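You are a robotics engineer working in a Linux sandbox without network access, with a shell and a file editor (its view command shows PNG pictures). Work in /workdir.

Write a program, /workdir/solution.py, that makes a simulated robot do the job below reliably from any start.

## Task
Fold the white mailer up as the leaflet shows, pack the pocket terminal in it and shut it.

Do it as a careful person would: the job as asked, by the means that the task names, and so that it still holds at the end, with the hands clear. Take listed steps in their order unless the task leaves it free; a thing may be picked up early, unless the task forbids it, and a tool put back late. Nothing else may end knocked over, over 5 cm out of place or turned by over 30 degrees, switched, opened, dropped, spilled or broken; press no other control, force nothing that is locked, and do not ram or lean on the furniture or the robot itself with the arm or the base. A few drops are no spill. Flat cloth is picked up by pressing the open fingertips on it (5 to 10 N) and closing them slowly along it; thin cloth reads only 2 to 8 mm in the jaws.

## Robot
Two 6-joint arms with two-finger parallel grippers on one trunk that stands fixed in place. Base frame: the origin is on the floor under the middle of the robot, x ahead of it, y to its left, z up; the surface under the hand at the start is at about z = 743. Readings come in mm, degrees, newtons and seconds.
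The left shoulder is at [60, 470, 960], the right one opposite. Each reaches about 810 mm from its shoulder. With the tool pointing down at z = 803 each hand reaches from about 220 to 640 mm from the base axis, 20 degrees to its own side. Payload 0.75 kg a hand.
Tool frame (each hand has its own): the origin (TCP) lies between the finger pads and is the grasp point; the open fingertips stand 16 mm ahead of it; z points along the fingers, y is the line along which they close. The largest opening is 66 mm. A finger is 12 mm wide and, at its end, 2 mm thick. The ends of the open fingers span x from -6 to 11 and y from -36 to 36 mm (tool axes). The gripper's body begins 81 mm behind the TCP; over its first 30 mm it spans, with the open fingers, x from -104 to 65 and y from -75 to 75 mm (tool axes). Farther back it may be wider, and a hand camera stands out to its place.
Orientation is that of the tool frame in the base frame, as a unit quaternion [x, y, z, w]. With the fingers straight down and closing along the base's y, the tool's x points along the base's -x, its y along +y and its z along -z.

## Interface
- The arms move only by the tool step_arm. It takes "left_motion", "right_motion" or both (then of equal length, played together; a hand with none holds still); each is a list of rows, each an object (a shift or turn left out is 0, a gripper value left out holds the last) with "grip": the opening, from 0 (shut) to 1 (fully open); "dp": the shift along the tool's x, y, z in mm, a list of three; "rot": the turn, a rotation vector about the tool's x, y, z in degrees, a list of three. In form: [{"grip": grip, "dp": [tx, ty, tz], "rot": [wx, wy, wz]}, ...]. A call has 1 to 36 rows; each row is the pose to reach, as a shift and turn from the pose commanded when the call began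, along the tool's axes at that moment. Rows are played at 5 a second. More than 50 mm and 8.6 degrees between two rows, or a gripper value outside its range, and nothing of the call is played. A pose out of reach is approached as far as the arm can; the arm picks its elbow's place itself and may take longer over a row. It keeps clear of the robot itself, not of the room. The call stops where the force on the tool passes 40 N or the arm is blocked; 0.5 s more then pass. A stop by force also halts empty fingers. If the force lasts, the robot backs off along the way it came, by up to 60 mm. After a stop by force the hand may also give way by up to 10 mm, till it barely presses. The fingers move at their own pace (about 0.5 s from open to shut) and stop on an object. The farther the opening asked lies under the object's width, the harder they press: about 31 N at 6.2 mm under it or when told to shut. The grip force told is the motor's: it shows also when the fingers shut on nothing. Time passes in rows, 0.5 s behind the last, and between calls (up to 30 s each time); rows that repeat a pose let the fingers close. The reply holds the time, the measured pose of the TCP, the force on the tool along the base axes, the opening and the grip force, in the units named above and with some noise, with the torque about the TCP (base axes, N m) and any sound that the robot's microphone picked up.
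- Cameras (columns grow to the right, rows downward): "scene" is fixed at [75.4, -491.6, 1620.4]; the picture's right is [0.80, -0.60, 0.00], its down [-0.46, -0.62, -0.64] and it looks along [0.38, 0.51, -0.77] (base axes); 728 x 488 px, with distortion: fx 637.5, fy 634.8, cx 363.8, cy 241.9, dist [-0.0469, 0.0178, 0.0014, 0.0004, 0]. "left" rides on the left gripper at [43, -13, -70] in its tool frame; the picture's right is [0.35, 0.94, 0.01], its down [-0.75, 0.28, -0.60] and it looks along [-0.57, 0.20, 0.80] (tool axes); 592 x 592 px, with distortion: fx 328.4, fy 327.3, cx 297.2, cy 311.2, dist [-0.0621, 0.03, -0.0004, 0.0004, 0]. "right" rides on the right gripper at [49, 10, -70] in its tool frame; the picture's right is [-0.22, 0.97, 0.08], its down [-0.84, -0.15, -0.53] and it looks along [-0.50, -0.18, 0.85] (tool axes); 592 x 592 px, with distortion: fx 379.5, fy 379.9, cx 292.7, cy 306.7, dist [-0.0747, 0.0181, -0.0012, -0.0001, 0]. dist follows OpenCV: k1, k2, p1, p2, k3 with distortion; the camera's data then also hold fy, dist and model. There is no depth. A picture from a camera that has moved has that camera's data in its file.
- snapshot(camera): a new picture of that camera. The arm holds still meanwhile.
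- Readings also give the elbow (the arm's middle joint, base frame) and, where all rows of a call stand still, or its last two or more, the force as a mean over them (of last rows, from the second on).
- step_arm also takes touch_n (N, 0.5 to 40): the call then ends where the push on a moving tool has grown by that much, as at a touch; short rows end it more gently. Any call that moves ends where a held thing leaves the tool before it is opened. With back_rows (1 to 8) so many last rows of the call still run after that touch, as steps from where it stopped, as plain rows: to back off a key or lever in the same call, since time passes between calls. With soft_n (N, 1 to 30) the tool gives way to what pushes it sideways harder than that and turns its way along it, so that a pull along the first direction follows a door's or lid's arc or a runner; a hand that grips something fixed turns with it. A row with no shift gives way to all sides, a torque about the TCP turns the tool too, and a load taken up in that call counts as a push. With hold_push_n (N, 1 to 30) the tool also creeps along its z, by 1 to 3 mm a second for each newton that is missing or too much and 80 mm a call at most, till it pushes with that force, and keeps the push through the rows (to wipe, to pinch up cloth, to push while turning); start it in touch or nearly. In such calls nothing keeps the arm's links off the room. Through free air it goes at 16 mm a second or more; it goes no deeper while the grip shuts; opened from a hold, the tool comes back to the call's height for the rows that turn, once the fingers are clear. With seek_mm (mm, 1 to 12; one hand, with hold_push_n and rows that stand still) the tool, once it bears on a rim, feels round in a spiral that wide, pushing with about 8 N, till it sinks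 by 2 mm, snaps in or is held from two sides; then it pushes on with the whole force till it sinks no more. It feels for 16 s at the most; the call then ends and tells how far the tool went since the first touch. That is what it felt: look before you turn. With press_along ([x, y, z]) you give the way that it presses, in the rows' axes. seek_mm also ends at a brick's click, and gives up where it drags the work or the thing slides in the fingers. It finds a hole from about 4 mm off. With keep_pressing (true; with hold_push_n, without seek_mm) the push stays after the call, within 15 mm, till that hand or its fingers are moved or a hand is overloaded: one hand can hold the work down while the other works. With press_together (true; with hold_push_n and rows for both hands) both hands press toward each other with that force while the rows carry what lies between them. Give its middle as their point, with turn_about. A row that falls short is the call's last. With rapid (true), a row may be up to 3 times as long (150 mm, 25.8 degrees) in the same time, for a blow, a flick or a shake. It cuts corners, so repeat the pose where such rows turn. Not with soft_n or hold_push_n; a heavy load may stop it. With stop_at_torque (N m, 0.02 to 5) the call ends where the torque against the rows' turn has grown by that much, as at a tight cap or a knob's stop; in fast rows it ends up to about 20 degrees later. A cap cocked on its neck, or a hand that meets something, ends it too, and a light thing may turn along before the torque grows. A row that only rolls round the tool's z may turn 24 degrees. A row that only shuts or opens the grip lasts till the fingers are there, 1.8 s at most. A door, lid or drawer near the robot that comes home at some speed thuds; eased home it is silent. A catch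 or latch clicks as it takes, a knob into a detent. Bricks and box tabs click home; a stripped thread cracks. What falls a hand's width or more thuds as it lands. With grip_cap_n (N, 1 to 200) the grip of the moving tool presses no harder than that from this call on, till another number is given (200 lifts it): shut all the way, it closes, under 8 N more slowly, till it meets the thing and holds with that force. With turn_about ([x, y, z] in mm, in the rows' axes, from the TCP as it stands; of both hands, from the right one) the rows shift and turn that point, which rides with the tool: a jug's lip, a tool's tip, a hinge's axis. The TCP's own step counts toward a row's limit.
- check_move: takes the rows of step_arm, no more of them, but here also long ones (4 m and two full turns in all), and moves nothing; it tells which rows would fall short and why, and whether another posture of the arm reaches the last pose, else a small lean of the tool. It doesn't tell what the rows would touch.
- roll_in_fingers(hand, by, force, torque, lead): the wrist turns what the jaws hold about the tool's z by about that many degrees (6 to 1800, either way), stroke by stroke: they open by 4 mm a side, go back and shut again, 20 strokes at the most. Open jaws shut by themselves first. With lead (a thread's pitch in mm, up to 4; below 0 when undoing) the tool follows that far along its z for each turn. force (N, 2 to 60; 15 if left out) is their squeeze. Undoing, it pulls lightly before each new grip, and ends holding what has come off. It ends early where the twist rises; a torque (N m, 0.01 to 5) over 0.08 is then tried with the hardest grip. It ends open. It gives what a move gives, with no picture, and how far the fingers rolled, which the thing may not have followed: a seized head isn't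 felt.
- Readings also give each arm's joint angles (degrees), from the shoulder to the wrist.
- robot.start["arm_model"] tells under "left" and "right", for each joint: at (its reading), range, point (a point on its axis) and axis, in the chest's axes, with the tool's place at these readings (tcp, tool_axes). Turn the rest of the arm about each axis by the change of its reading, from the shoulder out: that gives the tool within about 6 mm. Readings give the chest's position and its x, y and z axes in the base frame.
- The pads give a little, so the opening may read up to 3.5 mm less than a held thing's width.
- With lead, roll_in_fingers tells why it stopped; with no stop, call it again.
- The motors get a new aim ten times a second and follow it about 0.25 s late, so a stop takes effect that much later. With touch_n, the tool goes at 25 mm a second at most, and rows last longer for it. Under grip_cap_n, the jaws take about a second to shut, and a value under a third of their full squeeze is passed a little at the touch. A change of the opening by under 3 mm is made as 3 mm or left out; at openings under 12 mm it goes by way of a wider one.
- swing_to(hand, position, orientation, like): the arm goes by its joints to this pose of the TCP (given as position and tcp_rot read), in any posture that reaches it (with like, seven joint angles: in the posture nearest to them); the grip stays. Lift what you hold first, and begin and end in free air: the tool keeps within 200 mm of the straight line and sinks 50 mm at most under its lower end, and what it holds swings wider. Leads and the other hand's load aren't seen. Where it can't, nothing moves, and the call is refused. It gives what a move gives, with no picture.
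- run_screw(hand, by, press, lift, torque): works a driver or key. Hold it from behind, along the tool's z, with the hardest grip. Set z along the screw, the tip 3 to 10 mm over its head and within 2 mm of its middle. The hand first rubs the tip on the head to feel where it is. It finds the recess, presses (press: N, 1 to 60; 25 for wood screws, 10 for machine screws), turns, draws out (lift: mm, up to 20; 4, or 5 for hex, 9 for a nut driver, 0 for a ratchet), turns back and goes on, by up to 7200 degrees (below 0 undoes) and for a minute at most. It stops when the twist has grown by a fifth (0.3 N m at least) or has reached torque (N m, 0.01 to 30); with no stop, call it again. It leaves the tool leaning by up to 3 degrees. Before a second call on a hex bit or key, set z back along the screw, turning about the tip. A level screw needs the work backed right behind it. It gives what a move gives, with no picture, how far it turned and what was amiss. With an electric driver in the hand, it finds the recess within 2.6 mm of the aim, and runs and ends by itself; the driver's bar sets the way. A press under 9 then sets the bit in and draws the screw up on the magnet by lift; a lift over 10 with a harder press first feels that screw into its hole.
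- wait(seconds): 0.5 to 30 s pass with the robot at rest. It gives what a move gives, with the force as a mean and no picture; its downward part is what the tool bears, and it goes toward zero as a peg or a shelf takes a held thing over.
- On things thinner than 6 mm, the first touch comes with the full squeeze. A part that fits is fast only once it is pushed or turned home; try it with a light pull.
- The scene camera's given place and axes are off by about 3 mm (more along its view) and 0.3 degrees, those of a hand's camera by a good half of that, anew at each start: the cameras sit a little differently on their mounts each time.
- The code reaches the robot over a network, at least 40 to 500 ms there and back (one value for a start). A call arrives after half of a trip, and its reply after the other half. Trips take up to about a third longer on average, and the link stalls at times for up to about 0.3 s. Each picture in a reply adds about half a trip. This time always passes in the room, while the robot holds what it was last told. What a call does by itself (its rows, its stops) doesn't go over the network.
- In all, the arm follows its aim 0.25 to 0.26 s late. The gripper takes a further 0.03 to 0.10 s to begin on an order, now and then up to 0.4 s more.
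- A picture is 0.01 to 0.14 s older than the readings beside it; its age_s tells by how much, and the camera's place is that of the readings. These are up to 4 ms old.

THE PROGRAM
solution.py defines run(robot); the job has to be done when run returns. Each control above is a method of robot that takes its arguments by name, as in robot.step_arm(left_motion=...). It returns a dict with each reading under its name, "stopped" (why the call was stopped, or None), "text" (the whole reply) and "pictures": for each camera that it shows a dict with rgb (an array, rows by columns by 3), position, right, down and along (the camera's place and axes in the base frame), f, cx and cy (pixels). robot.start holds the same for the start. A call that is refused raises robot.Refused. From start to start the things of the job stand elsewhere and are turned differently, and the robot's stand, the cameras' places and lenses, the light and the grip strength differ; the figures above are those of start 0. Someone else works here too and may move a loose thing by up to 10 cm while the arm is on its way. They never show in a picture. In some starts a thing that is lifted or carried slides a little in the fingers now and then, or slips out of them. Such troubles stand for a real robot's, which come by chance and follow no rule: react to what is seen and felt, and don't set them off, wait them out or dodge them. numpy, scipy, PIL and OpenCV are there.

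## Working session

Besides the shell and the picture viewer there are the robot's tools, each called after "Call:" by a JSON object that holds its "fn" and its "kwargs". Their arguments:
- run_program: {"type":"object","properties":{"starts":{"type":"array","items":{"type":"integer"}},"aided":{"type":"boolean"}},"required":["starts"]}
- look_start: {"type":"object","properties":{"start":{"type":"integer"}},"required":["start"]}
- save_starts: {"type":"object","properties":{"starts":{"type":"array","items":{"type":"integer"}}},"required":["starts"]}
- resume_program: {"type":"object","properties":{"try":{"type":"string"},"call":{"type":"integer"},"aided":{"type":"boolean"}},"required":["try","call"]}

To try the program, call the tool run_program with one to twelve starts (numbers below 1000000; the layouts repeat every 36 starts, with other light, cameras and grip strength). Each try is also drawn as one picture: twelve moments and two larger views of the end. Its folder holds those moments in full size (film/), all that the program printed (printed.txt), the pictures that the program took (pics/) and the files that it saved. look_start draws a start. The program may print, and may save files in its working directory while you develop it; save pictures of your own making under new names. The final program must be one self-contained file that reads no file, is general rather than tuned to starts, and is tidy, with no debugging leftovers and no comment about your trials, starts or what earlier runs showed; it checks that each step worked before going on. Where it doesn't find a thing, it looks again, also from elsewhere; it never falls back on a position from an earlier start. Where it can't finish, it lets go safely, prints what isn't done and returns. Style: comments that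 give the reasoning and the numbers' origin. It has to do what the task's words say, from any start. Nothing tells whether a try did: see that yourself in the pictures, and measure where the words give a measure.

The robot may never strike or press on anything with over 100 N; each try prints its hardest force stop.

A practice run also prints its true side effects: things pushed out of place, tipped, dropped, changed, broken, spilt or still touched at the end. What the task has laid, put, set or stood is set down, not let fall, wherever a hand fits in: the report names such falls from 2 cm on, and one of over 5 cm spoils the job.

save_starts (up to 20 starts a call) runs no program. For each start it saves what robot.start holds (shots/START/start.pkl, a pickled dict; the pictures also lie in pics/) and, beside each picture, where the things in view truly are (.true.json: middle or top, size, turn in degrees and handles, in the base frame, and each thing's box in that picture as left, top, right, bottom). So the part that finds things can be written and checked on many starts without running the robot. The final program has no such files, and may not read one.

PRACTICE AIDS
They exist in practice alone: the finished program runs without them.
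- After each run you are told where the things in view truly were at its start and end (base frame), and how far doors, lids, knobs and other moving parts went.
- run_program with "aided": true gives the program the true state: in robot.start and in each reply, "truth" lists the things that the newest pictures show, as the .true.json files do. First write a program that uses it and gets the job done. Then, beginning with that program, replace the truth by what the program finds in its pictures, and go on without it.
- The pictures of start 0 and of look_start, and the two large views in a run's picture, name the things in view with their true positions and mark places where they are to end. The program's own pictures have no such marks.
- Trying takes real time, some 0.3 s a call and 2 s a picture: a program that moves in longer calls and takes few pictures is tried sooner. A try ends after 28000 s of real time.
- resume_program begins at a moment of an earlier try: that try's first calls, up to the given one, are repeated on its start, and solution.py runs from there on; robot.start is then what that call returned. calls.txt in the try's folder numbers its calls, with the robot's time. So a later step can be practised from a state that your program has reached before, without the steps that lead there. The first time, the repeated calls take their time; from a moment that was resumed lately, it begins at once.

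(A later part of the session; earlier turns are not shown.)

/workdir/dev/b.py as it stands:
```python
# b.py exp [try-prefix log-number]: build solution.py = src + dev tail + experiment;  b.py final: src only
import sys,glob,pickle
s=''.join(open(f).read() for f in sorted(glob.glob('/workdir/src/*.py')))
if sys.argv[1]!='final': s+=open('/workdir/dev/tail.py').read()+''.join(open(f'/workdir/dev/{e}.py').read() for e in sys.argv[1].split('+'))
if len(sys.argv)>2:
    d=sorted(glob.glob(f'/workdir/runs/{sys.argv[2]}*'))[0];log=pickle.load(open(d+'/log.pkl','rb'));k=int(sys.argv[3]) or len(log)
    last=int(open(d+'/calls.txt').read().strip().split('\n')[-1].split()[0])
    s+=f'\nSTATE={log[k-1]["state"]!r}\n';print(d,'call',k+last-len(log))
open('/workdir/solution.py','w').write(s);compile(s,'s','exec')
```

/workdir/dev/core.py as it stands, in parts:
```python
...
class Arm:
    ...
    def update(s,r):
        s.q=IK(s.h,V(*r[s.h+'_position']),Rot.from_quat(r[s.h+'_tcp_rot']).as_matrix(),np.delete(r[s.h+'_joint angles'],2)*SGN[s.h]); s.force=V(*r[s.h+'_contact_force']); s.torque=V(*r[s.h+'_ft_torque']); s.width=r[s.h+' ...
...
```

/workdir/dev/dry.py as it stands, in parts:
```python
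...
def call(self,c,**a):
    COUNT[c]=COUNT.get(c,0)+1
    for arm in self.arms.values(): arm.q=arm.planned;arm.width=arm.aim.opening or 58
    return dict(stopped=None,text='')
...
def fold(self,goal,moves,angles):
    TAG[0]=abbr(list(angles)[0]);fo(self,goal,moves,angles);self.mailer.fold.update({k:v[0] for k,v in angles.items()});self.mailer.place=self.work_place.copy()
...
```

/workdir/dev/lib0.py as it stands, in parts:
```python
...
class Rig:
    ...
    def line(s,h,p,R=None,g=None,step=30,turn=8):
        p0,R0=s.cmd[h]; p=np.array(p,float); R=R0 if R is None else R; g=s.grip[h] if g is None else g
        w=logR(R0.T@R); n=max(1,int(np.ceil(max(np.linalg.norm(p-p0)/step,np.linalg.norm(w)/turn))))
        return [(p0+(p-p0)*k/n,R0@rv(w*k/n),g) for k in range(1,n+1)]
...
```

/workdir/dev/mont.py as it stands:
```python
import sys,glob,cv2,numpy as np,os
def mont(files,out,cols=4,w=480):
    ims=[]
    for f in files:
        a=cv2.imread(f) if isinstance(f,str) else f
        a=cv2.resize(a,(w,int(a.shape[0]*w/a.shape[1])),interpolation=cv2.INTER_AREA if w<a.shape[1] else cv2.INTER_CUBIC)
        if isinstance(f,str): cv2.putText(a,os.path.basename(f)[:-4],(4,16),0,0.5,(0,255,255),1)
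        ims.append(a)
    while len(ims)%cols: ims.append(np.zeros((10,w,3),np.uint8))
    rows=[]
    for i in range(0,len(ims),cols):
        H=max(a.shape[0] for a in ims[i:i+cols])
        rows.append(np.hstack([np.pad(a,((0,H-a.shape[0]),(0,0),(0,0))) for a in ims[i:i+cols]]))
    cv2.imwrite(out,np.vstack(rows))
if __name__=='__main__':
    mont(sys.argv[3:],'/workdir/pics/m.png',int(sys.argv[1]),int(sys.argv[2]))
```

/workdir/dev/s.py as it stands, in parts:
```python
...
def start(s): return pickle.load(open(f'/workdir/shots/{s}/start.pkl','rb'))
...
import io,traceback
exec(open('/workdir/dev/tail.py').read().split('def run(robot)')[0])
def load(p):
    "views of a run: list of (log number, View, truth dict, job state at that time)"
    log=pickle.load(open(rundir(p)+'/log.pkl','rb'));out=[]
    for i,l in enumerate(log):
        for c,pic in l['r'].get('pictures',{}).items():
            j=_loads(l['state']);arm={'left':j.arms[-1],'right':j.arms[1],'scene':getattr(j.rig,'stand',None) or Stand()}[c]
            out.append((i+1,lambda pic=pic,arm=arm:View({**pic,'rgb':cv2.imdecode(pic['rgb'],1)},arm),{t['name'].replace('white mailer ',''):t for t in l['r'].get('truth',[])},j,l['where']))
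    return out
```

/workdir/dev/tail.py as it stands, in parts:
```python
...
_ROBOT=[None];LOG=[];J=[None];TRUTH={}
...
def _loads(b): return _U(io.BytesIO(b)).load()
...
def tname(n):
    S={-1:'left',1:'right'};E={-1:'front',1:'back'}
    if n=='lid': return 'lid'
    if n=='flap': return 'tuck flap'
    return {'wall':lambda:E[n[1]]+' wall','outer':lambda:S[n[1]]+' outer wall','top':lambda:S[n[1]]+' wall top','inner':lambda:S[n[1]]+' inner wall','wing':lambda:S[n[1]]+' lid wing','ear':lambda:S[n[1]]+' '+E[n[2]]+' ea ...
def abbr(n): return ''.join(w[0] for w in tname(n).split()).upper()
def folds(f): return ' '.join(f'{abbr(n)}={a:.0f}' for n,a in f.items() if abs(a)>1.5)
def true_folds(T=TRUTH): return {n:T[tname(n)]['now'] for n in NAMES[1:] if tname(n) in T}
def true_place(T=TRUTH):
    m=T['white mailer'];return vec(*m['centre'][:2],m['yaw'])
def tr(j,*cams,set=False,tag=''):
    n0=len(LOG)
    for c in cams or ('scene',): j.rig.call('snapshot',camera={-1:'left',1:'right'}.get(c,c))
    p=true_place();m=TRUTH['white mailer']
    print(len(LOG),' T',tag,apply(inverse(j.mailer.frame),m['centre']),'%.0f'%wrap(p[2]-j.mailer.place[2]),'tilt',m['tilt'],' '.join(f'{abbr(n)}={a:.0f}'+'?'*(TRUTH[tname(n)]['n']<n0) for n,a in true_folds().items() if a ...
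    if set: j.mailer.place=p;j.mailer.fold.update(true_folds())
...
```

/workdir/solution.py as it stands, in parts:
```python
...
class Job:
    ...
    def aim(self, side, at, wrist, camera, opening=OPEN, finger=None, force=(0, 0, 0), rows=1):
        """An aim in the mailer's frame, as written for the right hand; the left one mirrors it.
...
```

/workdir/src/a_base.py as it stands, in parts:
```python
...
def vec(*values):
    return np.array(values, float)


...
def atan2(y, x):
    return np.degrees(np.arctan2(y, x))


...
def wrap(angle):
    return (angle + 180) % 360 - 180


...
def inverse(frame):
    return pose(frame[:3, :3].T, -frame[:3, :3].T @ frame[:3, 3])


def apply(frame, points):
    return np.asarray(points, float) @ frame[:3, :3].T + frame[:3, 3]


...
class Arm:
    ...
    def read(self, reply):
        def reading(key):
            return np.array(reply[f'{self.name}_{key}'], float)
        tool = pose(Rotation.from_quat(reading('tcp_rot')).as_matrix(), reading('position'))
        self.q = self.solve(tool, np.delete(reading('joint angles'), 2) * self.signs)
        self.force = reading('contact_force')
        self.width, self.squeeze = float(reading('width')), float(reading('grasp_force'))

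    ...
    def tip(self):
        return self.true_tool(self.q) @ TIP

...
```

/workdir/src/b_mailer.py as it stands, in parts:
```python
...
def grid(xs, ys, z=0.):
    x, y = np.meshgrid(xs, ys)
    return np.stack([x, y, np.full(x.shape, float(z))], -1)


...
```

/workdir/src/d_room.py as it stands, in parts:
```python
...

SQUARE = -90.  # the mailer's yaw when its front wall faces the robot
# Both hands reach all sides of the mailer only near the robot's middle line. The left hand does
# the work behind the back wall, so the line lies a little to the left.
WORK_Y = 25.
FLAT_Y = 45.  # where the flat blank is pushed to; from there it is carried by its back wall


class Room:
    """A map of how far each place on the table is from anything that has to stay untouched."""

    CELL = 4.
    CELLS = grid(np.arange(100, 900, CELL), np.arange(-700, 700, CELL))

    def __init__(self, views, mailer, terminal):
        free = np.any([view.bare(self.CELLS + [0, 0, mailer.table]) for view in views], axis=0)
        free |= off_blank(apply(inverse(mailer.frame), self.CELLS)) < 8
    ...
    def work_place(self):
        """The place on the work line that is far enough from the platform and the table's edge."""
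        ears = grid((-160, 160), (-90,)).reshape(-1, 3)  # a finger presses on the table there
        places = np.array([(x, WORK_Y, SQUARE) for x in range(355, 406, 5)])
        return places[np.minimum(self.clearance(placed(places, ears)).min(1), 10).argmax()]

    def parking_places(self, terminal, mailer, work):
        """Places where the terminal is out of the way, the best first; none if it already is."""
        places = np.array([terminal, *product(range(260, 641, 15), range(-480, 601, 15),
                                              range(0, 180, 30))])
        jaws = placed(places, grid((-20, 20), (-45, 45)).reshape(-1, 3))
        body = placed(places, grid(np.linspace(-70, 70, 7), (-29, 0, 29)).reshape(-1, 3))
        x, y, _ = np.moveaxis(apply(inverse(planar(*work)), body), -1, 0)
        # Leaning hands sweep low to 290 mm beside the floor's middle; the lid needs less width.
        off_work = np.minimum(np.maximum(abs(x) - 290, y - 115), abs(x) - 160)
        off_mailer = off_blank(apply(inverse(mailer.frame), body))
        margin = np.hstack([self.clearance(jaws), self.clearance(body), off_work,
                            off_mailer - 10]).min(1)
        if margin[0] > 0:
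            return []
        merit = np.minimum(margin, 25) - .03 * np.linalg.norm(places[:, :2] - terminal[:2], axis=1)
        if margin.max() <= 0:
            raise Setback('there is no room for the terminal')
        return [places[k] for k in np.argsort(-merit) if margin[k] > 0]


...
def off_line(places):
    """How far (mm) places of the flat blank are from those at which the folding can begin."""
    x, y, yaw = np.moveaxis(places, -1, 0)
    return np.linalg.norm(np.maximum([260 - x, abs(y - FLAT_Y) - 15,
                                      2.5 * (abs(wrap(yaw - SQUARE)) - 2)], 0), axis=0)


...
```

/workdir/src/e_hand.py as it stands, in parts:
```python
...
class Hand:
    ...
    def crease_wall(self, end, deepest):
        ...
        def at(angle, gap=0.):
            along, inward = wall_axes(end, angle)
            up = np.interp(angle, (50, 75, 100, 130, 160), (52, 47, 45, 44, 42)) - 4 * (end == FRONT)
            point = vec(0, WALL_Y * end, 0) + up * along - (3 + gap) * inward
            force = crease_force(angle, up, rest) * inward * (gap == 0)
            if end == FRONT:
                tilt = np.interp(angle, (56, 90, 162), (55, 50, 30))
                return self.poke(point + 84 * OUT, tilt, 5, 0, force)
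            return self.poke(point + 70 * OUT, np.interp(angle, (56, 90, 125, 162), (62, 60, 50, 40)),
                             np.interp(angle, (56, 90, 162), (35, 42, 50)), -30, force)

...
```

```bash
cd /workdir && python - <<'E'
def sub(p,*pairs):
    s=open(p).read()
    for a,b in pairs:
        assert s.count(a)==1,(a,s.count(a));s=s.replace(a,b)
    open(p,'w').write(s)
open('/workdir/dev/ed.py','w').write('''def sub(p,*pairs):
    import glob
    p=p if '/' in p else glob.glob(f'/workdir/src/{p}*')[0];s=open(p).read()
    for a,b in pairs:
        if isinstance(a,tuple):
            assert s.count(a[0])==1,(a,s.count(a[0]));i=s.index(a[0]);k=s.index(a[1],i+1) if a[1] else len(s);s=s[:i]+b+s[k:]
        else:
            assert s.count(a)==1,(a,s.count(a));s=s.replace(a,b)
    open(p,'w').write(s)
''')
E
cd dev && python - <<'E'
from ed import sub
sub('e',("tilt, 5, 0, force)","tilt, 9, -15, force)"),("(62, 60, 50, 40)","(65, 60, 50, 40)"),("(35, 42, 50)","(31, 41, 50)"))
sub('d',(("SQUARE = -90.","class Room"),'''# Both hands reach all sides of the mailer only near the robot's middle line. The left hand does
# the work behind the back wall, so the mailer lies a little to the left and turns its back that way.
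WORK_Y, WORK_YAW = 55., -88.


'''),("(x, WORK_Y, SQUARE) for x in range(355, 406, 5)","(x, WORK_Y, WORK_YAW) for x in range(358, 384, 5)"),
("grid((-160, 160), (-90,))","grid((-155, 155), (-76,))"),
("""        # Leaning hands sweep low to 290 mm beside the floor's middle; the lid needs less width.
        off_work = np.minimum(np.maximum(abs(x) - 290, y - 115), abs(x) - 160)
""","""        # Leaning hands sweep low to 340 mm beside the floor's middle, but not right of the lid.
        off_work = np.maximum(abs(x) - 340, np.minimum(x - 190, y - 100))
"""),("FLAT_Y) - 15","WORK_Y) - 10"),("yaw - SQUARE","yaw - WORK_YAW"))
sub('e',("SQUARE","WORK_YAW"));sub('f',("SQUARE","WORK_YAW"))
sub('/workdir/dev/tail.py',(("def tr(j",None),'''OFFSET=[None]
_track=globals().get('track')
def track(m,views,expected):
    "real tracker, compared with the truth; the truth takes over where AID is set"
    ok=_track(m,views,expected) if _track else True
    if 'white mailer' not in TRUTH: print(len(LOG),'look',ok,m.place,folds(m.fold));return ok
    j=J[0];n0=[i for i,l in enumerate(LOG) if l['r']['pictures']][-len(views)]
    T={k:v for k,v in TRUTH.items() if v['n']>=n0};tf=true_folds(T)
    if 'white mailer' not in T: print('no truth');return ok
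    p=fine_place(T)+getattr(j,'offset',0)
    bad={n:a for n,a in tf.items() if abs(a-m.fold[n])>5}
    print(len(LOG),'T',p,'^%d'%T['white mailer']['tilt'],' '.join(f'{abbr(n)}={a:.0f}' for n,a in tf.items() if abs(a-LAST.get(n,0))>2.5),
          ('| d %s %s %s'%(m.place-p,' '.join(f'{abbr(n)}~{m.fold[n]:.0f}' for n in bad),'' if ok else 'LOST') if _track else ''))
    LAST.update({n:a for n,a in tf.items() if abs(a-LAST.get(n,0))>2.5})
    if AID: m.place=p;m.fold.update(tf);return True
    return ok
LAST={};AID=False
def fine_place(T):
    p=true_place(T);Y=[p[2]]
    for n,d in(('left outer wall',-90),('back wall',0)):
        if n in T: a=T[n]['axis'];Y.append(wrap(atan2(a[1],a[0])+d))
    return vec(*p[:2],np.mean(Y))
_cal=Job.calibrate_on_blank
def _calib(j,postures):
    v=_cal(j,postures)
    if 'white mailer' in TRUTH: j.offset=(j.mailer.place-fine_place(TRUTH))*[1,1,0];print(len(LOG),'cal',j.mailer.place,j.offset[:2],'%.1f'%(j.mailer.table-TRUTH['white mailer']['foot_top_z'][0]),len(j.sightings))
    return v
Job.calibrate_on_blank=_calib
def sh(j,s,tag=''):
    a=j.rig.arms[s];B=inverse(j.mailer.frame)
    print(len(LOG),tag,a.name[0],'aim',(B@a.aim.pose)[:3,3],'err',(B@a.tip())[:3,3]-(B@a.aim.pose)[:3,3],'F',np.round(B[:3,:3]@a.force),'w',a.width)
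def tr(j,*cams,tag=''):
    n0=len(LOG)
    for c in cams or ('scene',): j.rig.call('snapshot',camera={-1:'left',1:'right'}.get(c,c))
    p=true_place();m=TRUTH['white mailer']
    print(len(LOG),' t',tag,apply(inverse(j.mailer.frame),m['centre']+getattr(j,'offset',0)),'%.0f'%wrap(p[2]-j.mailer.place[2]),'tilt',m['tilt'],' '.join(f'{abbr(n)}={a:.0f}'+'?'*(TRUTH[tname(n)]['n']<n0) for n,a in true_folds().items() if abs(a)>1.5))
def run(robot):
    _ROBOT[0]=robot;t0=time.process_time()
    J[0]=j=_loads(STATE) if 'STATE' in globals() else Job(robot)
    for t in robot.start.get('truth',[]): TRUTH[t['name'].replace('white mailer ','')]=dict(t,n=-1)
    try: main(j)
    except Unfinished as e: print(len(LOG),'UNFINISHED',e)
    except Exception: print(traceback.format_exc()[-700:])
    finally: pickle.dump(LOG,open('log.pkl','wb'));print('cpu %.0f'%(time.process_time()-t0))
def steps(j,first=0,last=99):
    "run the numbered top-level steps of Job.do"
    att=Job.attempt;k=[-1]
    def attempt(self,goal,step,*a):
        k[0]+=1;self.stage=k[0]
        if first<=k[0]<=last:
            Job.attempt=att
            try: att(self,goal,step,*a)
            finally: Job.attempt=attempt
    Job.attempt=attempt;j.do();Job.attempt=att
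'''))
sub('/workdir/dev/s.py',("{'left':j.arms[-1],'right':j.arms[1],","{'left':j.rig.arms[-1],'right':j.rig.arms[1],"),("split('def run(robot)')","split('OFFSET=')"))
E
python dry.py | head -1; cat > x.py <<'E'
AID=True
def main(j): steps(j)
E
python b.py x
```

```text
(355, 25, -90) {'swing_to': 75, 'step_arm': 94, 'wait': 6} raise_wall/-1/cam/table=10 crease_wall/-1/joint/2=5 crease_wall/-1/rail/plat=12 carry_terminal/1/joint/2=9
```

Call:
{"fn": "run_program", "kwargs": {"starts": [1,24], "aided": true}}

```text
start 1: the program ran to its end; ended at 73 s after 46 calls; force stops 0; side effects: none; picture: runs/047_start1/film.png
truly, at the start (base frame, mm): white mailer middle [397.0, 310.0, 739.0], turned -84.0 degrees; pocket terminal middle [419.0, -98.0, 752.0], turned -144.0 degrees; white mailer inside top [401.0, 310.0, 740.0], turned -84.0 degrees; white mailer right front ear middle [329.0, 184.0, 739.0], turned to -0.0 degrees (shut 90.0, open 0.0); white mailer right inner wall middle [415.0, 132.0, 739.0], turned to 0.0 degrees (shut 90.0, open 0.0); white mailer right wall top middle [412.0, 160.0, 739.0], turned to 0.0 degrees (shut 90.0, open 0.0); white mailer right outer wall middle [409.0, 188.0, 739.0], turned to 0.0 degrees (shut 90.0, open 0.0); white mailer front wall middle [315.0, 301.0, 739.0], turned to 0.0 degrees (shut 90.0, open 0.0); white mailer right back ear middle [489.0, 201.0, 739.0], turned to 0.0 degrees (shut 90.0, open 0.0); white mailer left front ear middle [304.0, 418.0, 739.0], turned to -0.0 degrees (shut 90.0, open 0.0); white mailer left outer wall middle [384.0, 431.0, 739.0], turned to 0.0 degrees (shut 90.0, open 0.0); white mailer left wall top middle [381.0, 459.0, 739.0], turned to 0.0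 degrees (shut 90.0, open 0.0); white mailer left inner wall middle [378.0, 487.0, 739.0], turned to 0.0 degrees (shut 90.0, open 0.0); white mailer back wall middle [478.0, 318.0, 739.0], turned to -0.0 degrees (shut 90.0, open 0.0); white mailer left back ear middle [464.0, 435.0, 739.0], turned to 0.0 degrees (shut 90.0, open 0.0); white mailer right lid wing middle [572.0, 221.0, 739.0], turned to 0.0 degrees (shut 90.0, open 0.0)
truly, at the end (base frame, mm): white mailer middle [397.0, 310.0, 739.0], turned -84.0 degrees; pocket terminal middle [419.0, -98.0, 752.0], turned -144.0 degrees; white mailer inside top [401.0, 310.0, 740.0], turned -84.0 degrees; white mailer right inner wall middle [415.0, 132.0, 739.0], turned to 0.0 degrees (shut 90.0, open 0.0); round speaker middle [424.0, -347.0, 742.0], turned -118.0 degrees; white mailer right wall top middle [412.0, 160.0, 739.0], turned to 0.0 degrees (shut 90.0, open 0.0); flat battery middle [579.0, -311.0, 743.0], turned -105.0 degrees; white mailer right outer wall middle [409.0, 188.0, 739.0], turned to 0.0 degrees (shut 90.0, open 0.0); white mailer right front ear middle [329.0, 184.0, 739.0], turned to -0.0 degrees (shut 90.0, open 0.0); white mailer left outer wall middle [384.0, 431.0, 739.0], turned to 0.0 degrees (shut 90.0, open 0.0); white mailer left wall top middle [381.0, 459.0, 739.0], turned to 0.0 degrees (shut 90.0, open 0.0); white mailer left back ear middle [464.0, 435.0, 739.0], turned to 0.0 degrees (shut 90.0, open 0.0); stripe reader middle [342.0, -385.0, 743.0], turned -74.0 degrees; white mailer left inner wall middle [378.0, 487.0, 739.0], turned to 0.0 degrees (shut 90.0, open 0.0); white mailer right back ear middle [489.0, 201.0, 739.0], turned to 0.0 degrees (shut 90.0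, open 0.0); white mailer left front ear middle [304.0, 418.0, 739.0], turned to -0.0 degrees (shut 90.0, open 0.0)
truly, parts that move: white mailer right front ear turns from 90 (shut) to 0 (open) degrees: -0 at the start, -0 to -0 on the way, -0 at the end; white mailer right inner wall turns from 90 (shut) to 0 (open) degrees: 0 at the start, 0 to 0 on the way, 0 at the end; white mailer right wall top turns from 90 (shut) to 0 (open) degrees: 0 at the start, 0 to 0 on the way, 0 at the end; white mailer right outer wall turns from 90 (shut) to 0 (open) degrees: 0 at the start, 0 to 0 on the way, 0 at the end; white mailer front wall turns from 90 (shut) to 0 (open) degrees: 0 at the start, 0 to 0 on the way, 0 at the end; white mailer right back ear turns from 90 (shut) to 0 (open) degrees: 0 at the start, 0 to 0 on the way, 0 at the end; white mailer left front ear turns from 90 (shut) to 0 (open) degrees: -0 at the start, -0 to -0 on the way, -0 at the end; white mailer left outer wall turns from 90 (shut) to 0 (open) degrees: 0 at the start, 0 to 0 on the way, 0 at the end
27 cal [399.  313.7 -84. ] [2.  3.7] 1.6 7
putting the terminal aside: the terminal is not in sight
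putting the terminal aside: the terminal is not in sight
putting the terminal aside: the terminal is not in sight
putting the terminal aside: the terminal is not in sight
46 UNFINISHED putting the terminal aside
cpu 7

start 24: the program ran to its end; ended at 270 s after 161 calls; force stops 2, the hardest at 40 N; side effects: none; picture: runs/047_start24/film.png
truly, at the start (base frame, mm): white mailer middle [320.0, 55.0, 746.0], turned -129.0 degrees; pocket terminal middle [376.0, -177.0, 760.0], turned -89.0 degrees; white mailer inside top [323.0, 53.0, 747.0], turned -129.0 degrees; white mailer left outer wall middle [397.0, 150.0, 746.0], turned to -0.0 degrees (shut 90.0, open 0.0); white mailer front wall middle [256.0, 107.0, 746.0], turned to 0.0 degrees (shut 90.0, open 0.0); white mailer left front ear middle [331.0, 197.0, 746.0], turned to -0.0 degrees (shut 90.0, open 0.0); white mailer left wall top middle [414.0, 172.0, 746.0], turned to -0.0 degrees (shut 90.0, open 0.0); white mailer back wall middle [383.0, 3.0, 746.0], turned to -0.0 degrees (shut 90.0, open 0.0); white mailer left back ear middle [456.0, 96.0, 746.0], turned to -0.0 degrees (shut 90.0, open 0.0); white mailer left inner wall middle [432.0, 193.0, 746.0], turned to -0.0 degrees (shut 90.0, open 0.0); white mailer right lid wing middle [381.0, -132.0, 746.0], turned to -0.1 degrees (shut 90.0, open 0.0); white mailer right outer wall middle [243.0, -40.0, 746.0], turned to -0.0 degrees (shut 90.0, open 0.0); white mailer right back ear middle [308.0, -87.0, 746.0], turned to -0.0 degrees (shut 90.0, open 0.0); white mailer lid middle [446.0, -48.0, 746.0], turned to -0.0 degrees (shut 90.0, open 0.0); white mailer left lid wing middle [515.0, 34.0, 746.0], turned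 to -0.0 degrees (shut 90.0, open 0.0); white mailer tuck flap middle [507.0, -97.0, 746.0], turned to 0.0 degrees (shut 90.0, open 0.0)
truly, at the end (base frame, mm): white mailer middle [347.0, 57.0, 746.0], turned -87.0 degrees; pocket terminal middle [352.0, -342.0, 759.0], turned -90.0 degrees; white mailer inside top [351.0, 57.0, 747.0], turned -87.0 degrees; white mailer left lid wing middle [474.0, 170.0, 825.0], turned to -0.3 degrees (shut 90.0, open 0.0); white mailer right lid wing middle [484.0, -43.0, 825.0], turned to 0.0 degrees (shut 90.0, open 0.0); white mailer left back ear middle [409.0, 177.0, 769.0], turned to 16.9 degrees (shut 90.0, open 0.0); white mailer right back ear middle [426.0, -57.0, 764.0], turned to 0.0 degrees (shut 90.0, open 0.0); white mailer right wall top middle [354.0, -93.0, 746.0], turned to -0.0 degrees (shut 90.0, open 0.0); white mailer right inner wall middle [356.0, -121.0, 747.0], turned to -0.0 degrees (shut 90.0, open 0.0); white mailer left wall top middle [340.0, 207.0, 746.0], turned to 1.2 degrees (shut 90.0, open 0.0); white mailer left inner wall middle [339.0, 235.0, 747.0], turned to -0.0 degrees (shut 90.0, open 0.0); white mailer right outer wall middle [353.0, -65.0, 746.0], turned to 0.3 degrees (shut 90.0, open 0.0); white mailer left outer wall middle [341.0, 179.0, 746.0], turned to 0.0 degrees (shut 90.0, open 0.0); white mailer right front ear middle [272.0, -64.0, 746.0], turned to 0.2 degrees (shut 90.0, open 0.0); white mailer left front ear middle [261.0, 171.0, 746.0], turned to 0.6 degrees (shut 90.0, open 0.0); white mailer lid middle [477.0, 63.0, 823.0], turned to -0.8 degrees (shut 90.0, open 0.0)
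truly, parts that move: white mailer left outer wall turns from 90 (shut) to 0 (open) degrees: -0 at the start, -0 to 0.3 on the way, 0 at the end; white mailer front wall turns from 90 (shut) to 0 (open) degrees: 0 at the start, 0 to 0.1 on the way, 0.1 at the end; white mailer left front ear turns from 90 (shut) to 0 (open) degrees: -0 at the start, -0 to 0.6 on the way, 0.6 at the end; white mailer left wall top turns from 90 (shut) to 0 (open) degrees: -0 at the start, -0 to 1.3 on the way, 1.2 at the end; white mailer back wall turns from 90 (shut) to 0 (open) degrees: -0 at the start, -0 to 65 on the way, 64.1 at the end; white mailer left back ear turns from 90 (shut) to 0 (open) degrees: -0 at the start, -0 to 28.7 on the way, 16.9 at the end; white mailer left inner wall turns from 90 (shut) to 0 (open) degrees: -0 at the start, -0 to -0 on the way, -0 at the end; white mailer right lid wing turns from 90 (shut) to 0 (open) degrees: -0.1 at the start, -0.1 to -0 on the way, 0 at the end
27 cal [ 324.5   49.9 -129.4] [ 4.5 -5.1] 0.9 7
43 T [ 324.5   49.9 -129. ] ^0  
51 T [262.5  43.9 -99.8] ^0  
59 T [263.5  60.9 -89.6] ^0  
87 cal [262.8  64.8 -89.7] [ 3.8 -1.2] 0.8 20
raising the long walls: the left arm was stopped: stopped in row 10 (left hand): the force on the tool passed its limit at 40 N (the readings are from after the stop); the commanded pose is now the measured one
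107 T [262.8  65.8 -89.6] ^0 LBE=12 
raising the long walls: the left arm was stopped: stopped in row 9 (left hand): the force on the tool passed its limit at 40 N (the readings are from after the stop); the commanded pose is now the measured one
127 T [262.8  65.8 -89.6] ^0 LBE=28 
143 T [354.8  53.8 -87.9] ^0 LBE=17 
146 T [354.8  53.8 -87.9] ^0  
161 T [350.8  55.8 -87.1] ^0  
161 UNFINISHED raising the long walls
cpu 11
```

```bash
cd /workdir && wc -l src/* && cat src/a_base.py
```

```text
  352 src/a_base.py
  141 src/b_mailer.py
  194 src/c_vision.py
  134 src/d_room.py
  410 src/e_hand.py
  312 src/f_job.py
 1543 total
"""Fold the white mailer as its leaflet shows, pack the pocket terminal and shut the lid.

Units are mm, degrees and newtons. Most places are given in the mailer's frame: the origin is on
the table under the middle of its floor, x runs to the right along it, y towards the lid, z up.
"""
from collections import namedtuple
from functools import partial
from itertools import product
from operator import itemgetter

import cv2
import numpy as np
from scipy.ndimage import map_coordinates
from scipy.optimize import least_squares
from scipy.spatial.distance import cdist
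from scipy.spatial.transform import Rotation

LEFT, RIGHT = -1, 1  # a hand, and the sign of the mailer's x on that hand's side
FRONT, BACK = -1, 1  # a long wall, and the sign of the mailer's y there
SIDES = (LEFT, RIGHT)


class Setback(Exception):
    """A step went wrong in a way that a new look and a new attempt may mend."""


# ---------------------------------------------------------------------------------- geometry

def vec(*values):
    return np.array(values, float)


def unit(v):
    return np.asarray(v, float) / np.linalg.norm(v)


def cos(angle):
    return np.cos(np.radians(angle))


def sin(angle):
    return np.sin(np.radians(angle))


def atan2(y, x):
    return np.degrees(np.arctan2(y, x))


def acos(x):
    return np.degrees(np.arccos(np.clip(x, -1, 1)))


def wrap(angle):
    return (angle + 180) % 360 - 180


def rot(x=0., y=0., z=0.):
    """The rotation matrix of a rotation vector."""
    return cv2.Rodrigues(np.radians(vec(x, y, z)))[0]


def rotvec(matrix):
    return np.degrees(Rotation.from_matrix(matrix[:3, :3]).as_rotvec())


def pose(turn=np.eye(3), place=(0, 0, 0)):
    frame = np.eye(4)
    frame[:3, :3], frame[:3, 3] = turn, place
    return frame


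def shift(*place):
    return pose(place=place)


def planar(x, y, yaw, z=0.):
    return pose(rot(z=yaw), (x, y, z))


def place_of(frame):
    """The x, y and yaw of a level pose; planar() is its inverse."""
    return vec(frame[0, 3], frame[1, 3], atan2(frame[1, 0], frame[0, 0]))


def nudge(six):
    """The pose of a rotation vector and a shift; difference() is its inverse."""
    return pose(rot(*six[:3]), six[3:])


def difference(a, b):
    step = inverse(a) @ b
    return np.r_[rotvec(step), step[:3, 3]]


def inverse(frame):
    return pose(frame[:3, :3].T, -frame[:3, :3].T @ frame[:3, 3])


def apply(frame, points):
    return np.asarray(points, float) @ frame[:3, :3].T + frame[:3, 3]


def lean(angle, towards=0.):
    """The direction from fingertips to wrist of a hand that leans towards an azimuth."""
    return vec(sin(angle) * cos(towards), sin(angle) * sin(towards), cos(angle))


# -------------------------------------------------------------------------------------- arms

# A place for a hand: the pose of the point midway between its fingertips (base frame), the
# opening in mm, the force that it is to exert, and the least number of rows to get there.
Aim = namedtuple('Aim', 'pose opening force rows')

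OPEN = 66.
TIP = shift(3, 0, 16)  # from the TCP to the middle of the fingertips
# The outermost points of an open hand, in the tool frame: fingertips, knuckles, the fingers'
# rail, the camera, the mount opposite to it, and the wrist.
HULL = np.array([point for box in (((3,), (-35, 35), (16,)),
                                   ((-28, 28), (-64, 0, 64), (-46,)),
                                   ((-21, 21), (-79, 0, 79), (-71, -98)),
                                   ((65,), (-20, 20), (-68, -95)),
                                   ((-112, -75), (-23, 23), (-95, -140)),
                                   ((-32, 32), (-36, 36), (-180, -225)))
                 for point in product(*box)], float)
PLATFORM_FRONT, PLATFORM_TOP = 175., 833.  # the robot's own slab, which overhangs the table


def moved(aim, x=0., y=0., z=0., **changes):
    """The same aim without force, shifted along the base axes."""
    return aim._replace(**{'pose': shift(x, y, z) @ aim.pose, 'force': np.zeros(3), 'rows': 1,
                           **changes})


class Arm:
    """One arm's kinematics, the errors of its readings, and the give of its joints."""

    # Link lengths, as they follow from arm_model.
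    ELBOW, FOREARM, HAND = vec(59.55, 0, 300), 300., 199.75
    LOWEST, HIGHEST = vec(-175, -104, 14, -175, -105, -175), vec(175, 70, 178, 175, 126, 175)
    PARKED = vec(0, -12, 108)  # waist, shoulder and elbow that hold the hand high at its own side
    # A joint comes to rest short of its order by DEADBAND degrees, sags by SAG degrees for each
    # N m of the arm's own weight, and gives SOFTNESS degrees for each N m from outside.
    DEADBAND = vec(.3, .68, .5, .2, .2, .35)
    SAG = vec(0, .14, .14, .1, .1, 0)
    SOFTNESS = vec(.55, .19, .25, .8, .5, 1.3)
    # Likely sizes of what the readings miss: the six joints' zeros, their bending for each N m,
    # and the turn and shift of the camera on its mount.
    ERROR_SIZE = vec(1, 1, 1, 3, 3, 3, .001, .1, .1, .3, .3, .001, .2, .2, .2, 1.5, 1.5, 1.5)

    def __init__(self, side, start):
        self.name = 'left' if side == LEFT else 'right'
        self.shoulder = vec(60, -470 * side, 960)
        self.signs = vec(side, 1, 1, side, 1, side)  # the left arm's readings are mirrored
        self.error = np.zeros(18)
        self.read(start)
        self.forget_orders()

    def read(self, reply):
        def reading(key):
            return np.array(reply[f'{self.name}_{key}'], float)
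        tool = pose(Rotation.from_quat(reading('tcp_rot')).as_matrix(), reading('position'))
        self.q = self.solve(tool, np.delete(reading('joint angles'), 2) * self.signs)
        self.force = reading('contact_force')
        self.width, self.squeeze = float(reading('width')), float(reading('grasp_force'))

    def forget_orders(self, opening=OPEN):
        """At the start and after a stop, the robot takes the measured pose as the ordered one."""
        self.order, self.planned = self.tool(self.q), self.q
        self.sense = np.zeros(6)  # which way each joint last moved
        self.aim = Aim(self.tip(), opening, np.zeros(3), 1)

    def chain(self, q):
        """The TCP's pose, and a point and the direction of each joint's axis."""
        waist = rot(z=q[0])
        fore = waist @ rot(y=q[1] + q[2])
        rolled = fore @ rot(z=q[3])
        hand = rolled @ rot(y=q[4]) @ rot(z=q[5])
        elbow = self.shoulder + waist @ rot(y=q[1]) @ self.ELBOW
        wrist = elbow + fore[:, 2] * self.FOREARM
        return (pose(hand, wrist + hand[:, 2] * self.HAND),
                np.array([self.shoulder, self.shoulder, elbow, wrist, wrist, wrist]),
                np.array([waist[:, 2], waist[:, 1], waist[:, 1], fore[:, 2], rolled[:, 1],
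                          hand[:, 2]]))

    def tool(self, q):
        return self.chain(q)[0]

    def solve(self, tool, near=None):
        """The joint angles for a TCP pose; of the wrist's two postures, the one nearer `near`."""
        x, y, z = tool[:3, 3] - tool[:3, 2] * self.HAND - self.shoulder
        span, upper = np.linalg.norm([x, y, z]), np.linalg.norm(self.ELBOW)
        crank = atan2(self.ELBOW[0], self.ELBOW[2])
        waist = atan2(y, x)
        lift = (atan2(np.hypot(x, y), z) - crank
                - acos((upper ** 2 + span ** 2 - self.FOREARM ** 2) / (2 * upper * span)))
        elbow = 180 + crank - acos((upper ** 2 + self.FOREARM ** 2 - span ** 2)
                                   / (2 * upper * self.FOREARM))
        m = (rot(z=waist) @ rot(y=lift + elbow)).T @ tool[:3, :3]
        q = vec(waist, lift, elbow, atan2(m[1, 2], m[0, 2]), acos(m[2, 2]),
                atan2(m[2, 1], -m[2, 0]))
        if near is None:
            return q
        return near + min(wrap(q - near), wrap(self.flipped(q) - near), key=np.linalg.norm)

    @staticmethod
    def flipped(q):
        return wrap(q * [1, 1, 1, 1, -1, 1] + [0, 0, 0, 180, 0, 180])

    def weight(self, q):
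        """The torques (N m) of the upper arm, the forearm and the hand, about 0.8 kg each."""
        tool, points, axes = self.chain(q)
        torque = np.zeros(6)
        for joints, mass, middle in ((2, .8, points[1] * .3 + points[2] * .7),
                                     (3, .75, points[2] * .4 + points[3] * .6),
                                     (6, .8, apply(tool, (0, 0, -130)))):
            arm = middle - points[:joints]
            torque[:joints] -= (axes[:joints, 0] * arm[:, 1] - axes[:joints, 1] * arm[:, 0]) * mass
        return torque * 9.81e-3

    def true_tool(self, q, error=None):
        error = self.error if error is None else error
        return self.tool(q + error[:6] + error[6:12] * self.weight(q))

    def tip(self):
        return self.true_tool(self.q) @ TIP

    def joints(self, tip, near=None):
        """What the joints have to read for the fingertips to be truly at this pose."""
        q = self.solve(tip @ inverse(TIP), near)
        return q - self.error[:6] - self.error[6:12] * self.weight(q)

    def allows(self, q, margin=1.):
        """Whether the joints are within their ranges and the hand is clear of the platform."""
        x, _, z = self.hull(q).T
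        return bool(np.all(q > self.LOWEST + margin) and np.all(q < self.HIGHEST - margin)
                    and np.maximum(x - PLATFORM_FRONT, z - PLATFORM_TOP).min() > 2 * margin)

    def hull(self, q):
        return apply(self.tool(q + self.error[:6]), HULL)

    def order_for(self, aim, q):
        """The pose to order so that the soft joints end at q and exert the aim's force."""
        self.sense = np.clip(self.sense + (q - self.planned) / .12, -1, 1)
        self.planned = q
        tool, points, axes = self.chain(q)
        load = np.cross(axes, (tool @ TIP)[:3, 3] - points) @ aim.force / 1000
        return self.tool(q + self.DEADBAND * self.sense - self.SAG * self.weight(q)
                         + self.SOFTNESS * load)

    def route(self, last, q, aims):
        """Straight pieces from one aim through others, in rows of at most 40 mm and 8 degrees."""
        rows = []
        for aim in aims:
            step = difference(last.pose, aim.pose)
            count = int(np.ceil(max(aim.rows, np.linalg.norm(step[:3]) / 8,
                                    np.linalg.norm(step[3:]) / 40)))
            for share in np.arange(1, count + 1) / count:
                row = Aim(last.pose @ nudge(step * share), aim.opening,
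                          last.force + (aim.force - last.force) * share, 1)
                q = self.joints(row.pose, q)
                rows.append((row, q))
            last = aim
        return rows

    def posture(self, aims, margin=3.):
        """The joint angles at the first aim from which all the others are in reach, or None."""
        upright = self.joints(aims[0].pose)
        for q in (upright, self.joints(aims[0].pose, self.flipped(upright))):
            if all(self.allows(row, margin) for _, row in self.route(aims[0], q, aims)):
                return q
        return None


class Stand:
    """What carries the scene camera: an arm without joints."""

    ERROR_SIZE = vec(.3, .3, .3, 3, 3, 5)
    name, q = 'scene', None

    def __init__(self):
        self.error = np.zeros(6)

    @staticmethod
    def true_tool(*_):
        return np.eye(4)

    tool = true_tool


class Rig:
    """The robot's controls, in terms of aims."""

    def __init__(self, robot):
        self.robot = robot
        self.arms = {side: Arm(side, robot.start) for side in SIDES}
        self.stand = Stand()
        self.heard = ''

    def call(self, control, **arguments):
        try:
            reply = getattr(self.robot, control)(**arguments)
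        except self.robot.Refused as refusal:
            raise Setback(f'{control} was refused: {refusal}')
        if 'left_position' in reply:
            self.heard = reply['text']
            for arm in self.arms.values():
                arm.read(reply)
        return reply

    def turn_joints(self, arm, q):
        aim = Aim(arm.true_tool(q) @ TIP, arm.aim.opening, np.zeros(3), 1)
        order = arm.order_for(aim, q)
        reply = self.call('swing_to', hand=arm.name, position=order[:3, 3].tolist(),
                          orientation=Rotation.from_matrix(order[:3, :3]).as_quat().tolist(),
                          like=np.insert(q * arm.signs, 2, 0).tolist())
        arm.order, arm.aim = order, aim
        self.heed_stop(reply, arm)

    def park(self, arm):
        if abs(arm.planned[:3] - arm.PARKED).max() > 1:
            self.turn_joints(arm, np.r_[arm.PARKED, arm.planned[3:]])

    def move(self, arm, aims):
        """Play a hand's aims one after the other."""
        route = arm.route(arm.aim, arm.planned, aims)
        if not all(arm.allows(q) for _, q in route):
            raise Setback(f'a place is out of the {arm.name} arm\'s reach')
        rows, last = [], arm.order
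        for aim, q in route:
            # The allowances for friction and force lengthen a row, so split any that passes the
            # robot's limit of 50 mm and 8.6 degrees.
            step = difference(last, arm.order_for(aim, q))
            count = 1 + int(max(np.linalg.norm(step[:3]) / 8.5, np.linalg.norm(step[3:]) / 49))
            rows += [(last @ nudge(step * (k + 1) / count), aim) for k in range(count)]
            last = rows[-1][0]
        for first in range(0, len(rows), 36):
            part = rows[first:first + 36]
            steps = [(difference(arm.order, order), aim) for order, aim in part]
            arm.order, arm.aim = part[-1]
            self.heed_stop(self.call('step_arm', **{arm.name + '_motion': [
                {'rot': step[:3].tolist(), 'dp': step[3:].tolist(), 'grip': float(aim.opening / OPEN)}
                for step, aim in steps]}), arm)

    @staticmethod
    def heed_stop(reply, arm):
        if reply['stopped'] or 'out of reach' in reply['text']:
            arm.forget_orders(arm.aim.opening)
            raise Setback(f'the {arm.name} arm was stopped: {reply["stopped"] or "out of reach"}')

    def picture(self, arm):
        """A new view from a hand's camera, or from the one on the stand."""
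        return View(self.call('snapshot', camera=arm.name)['pictures'][arm.name], arm)
```

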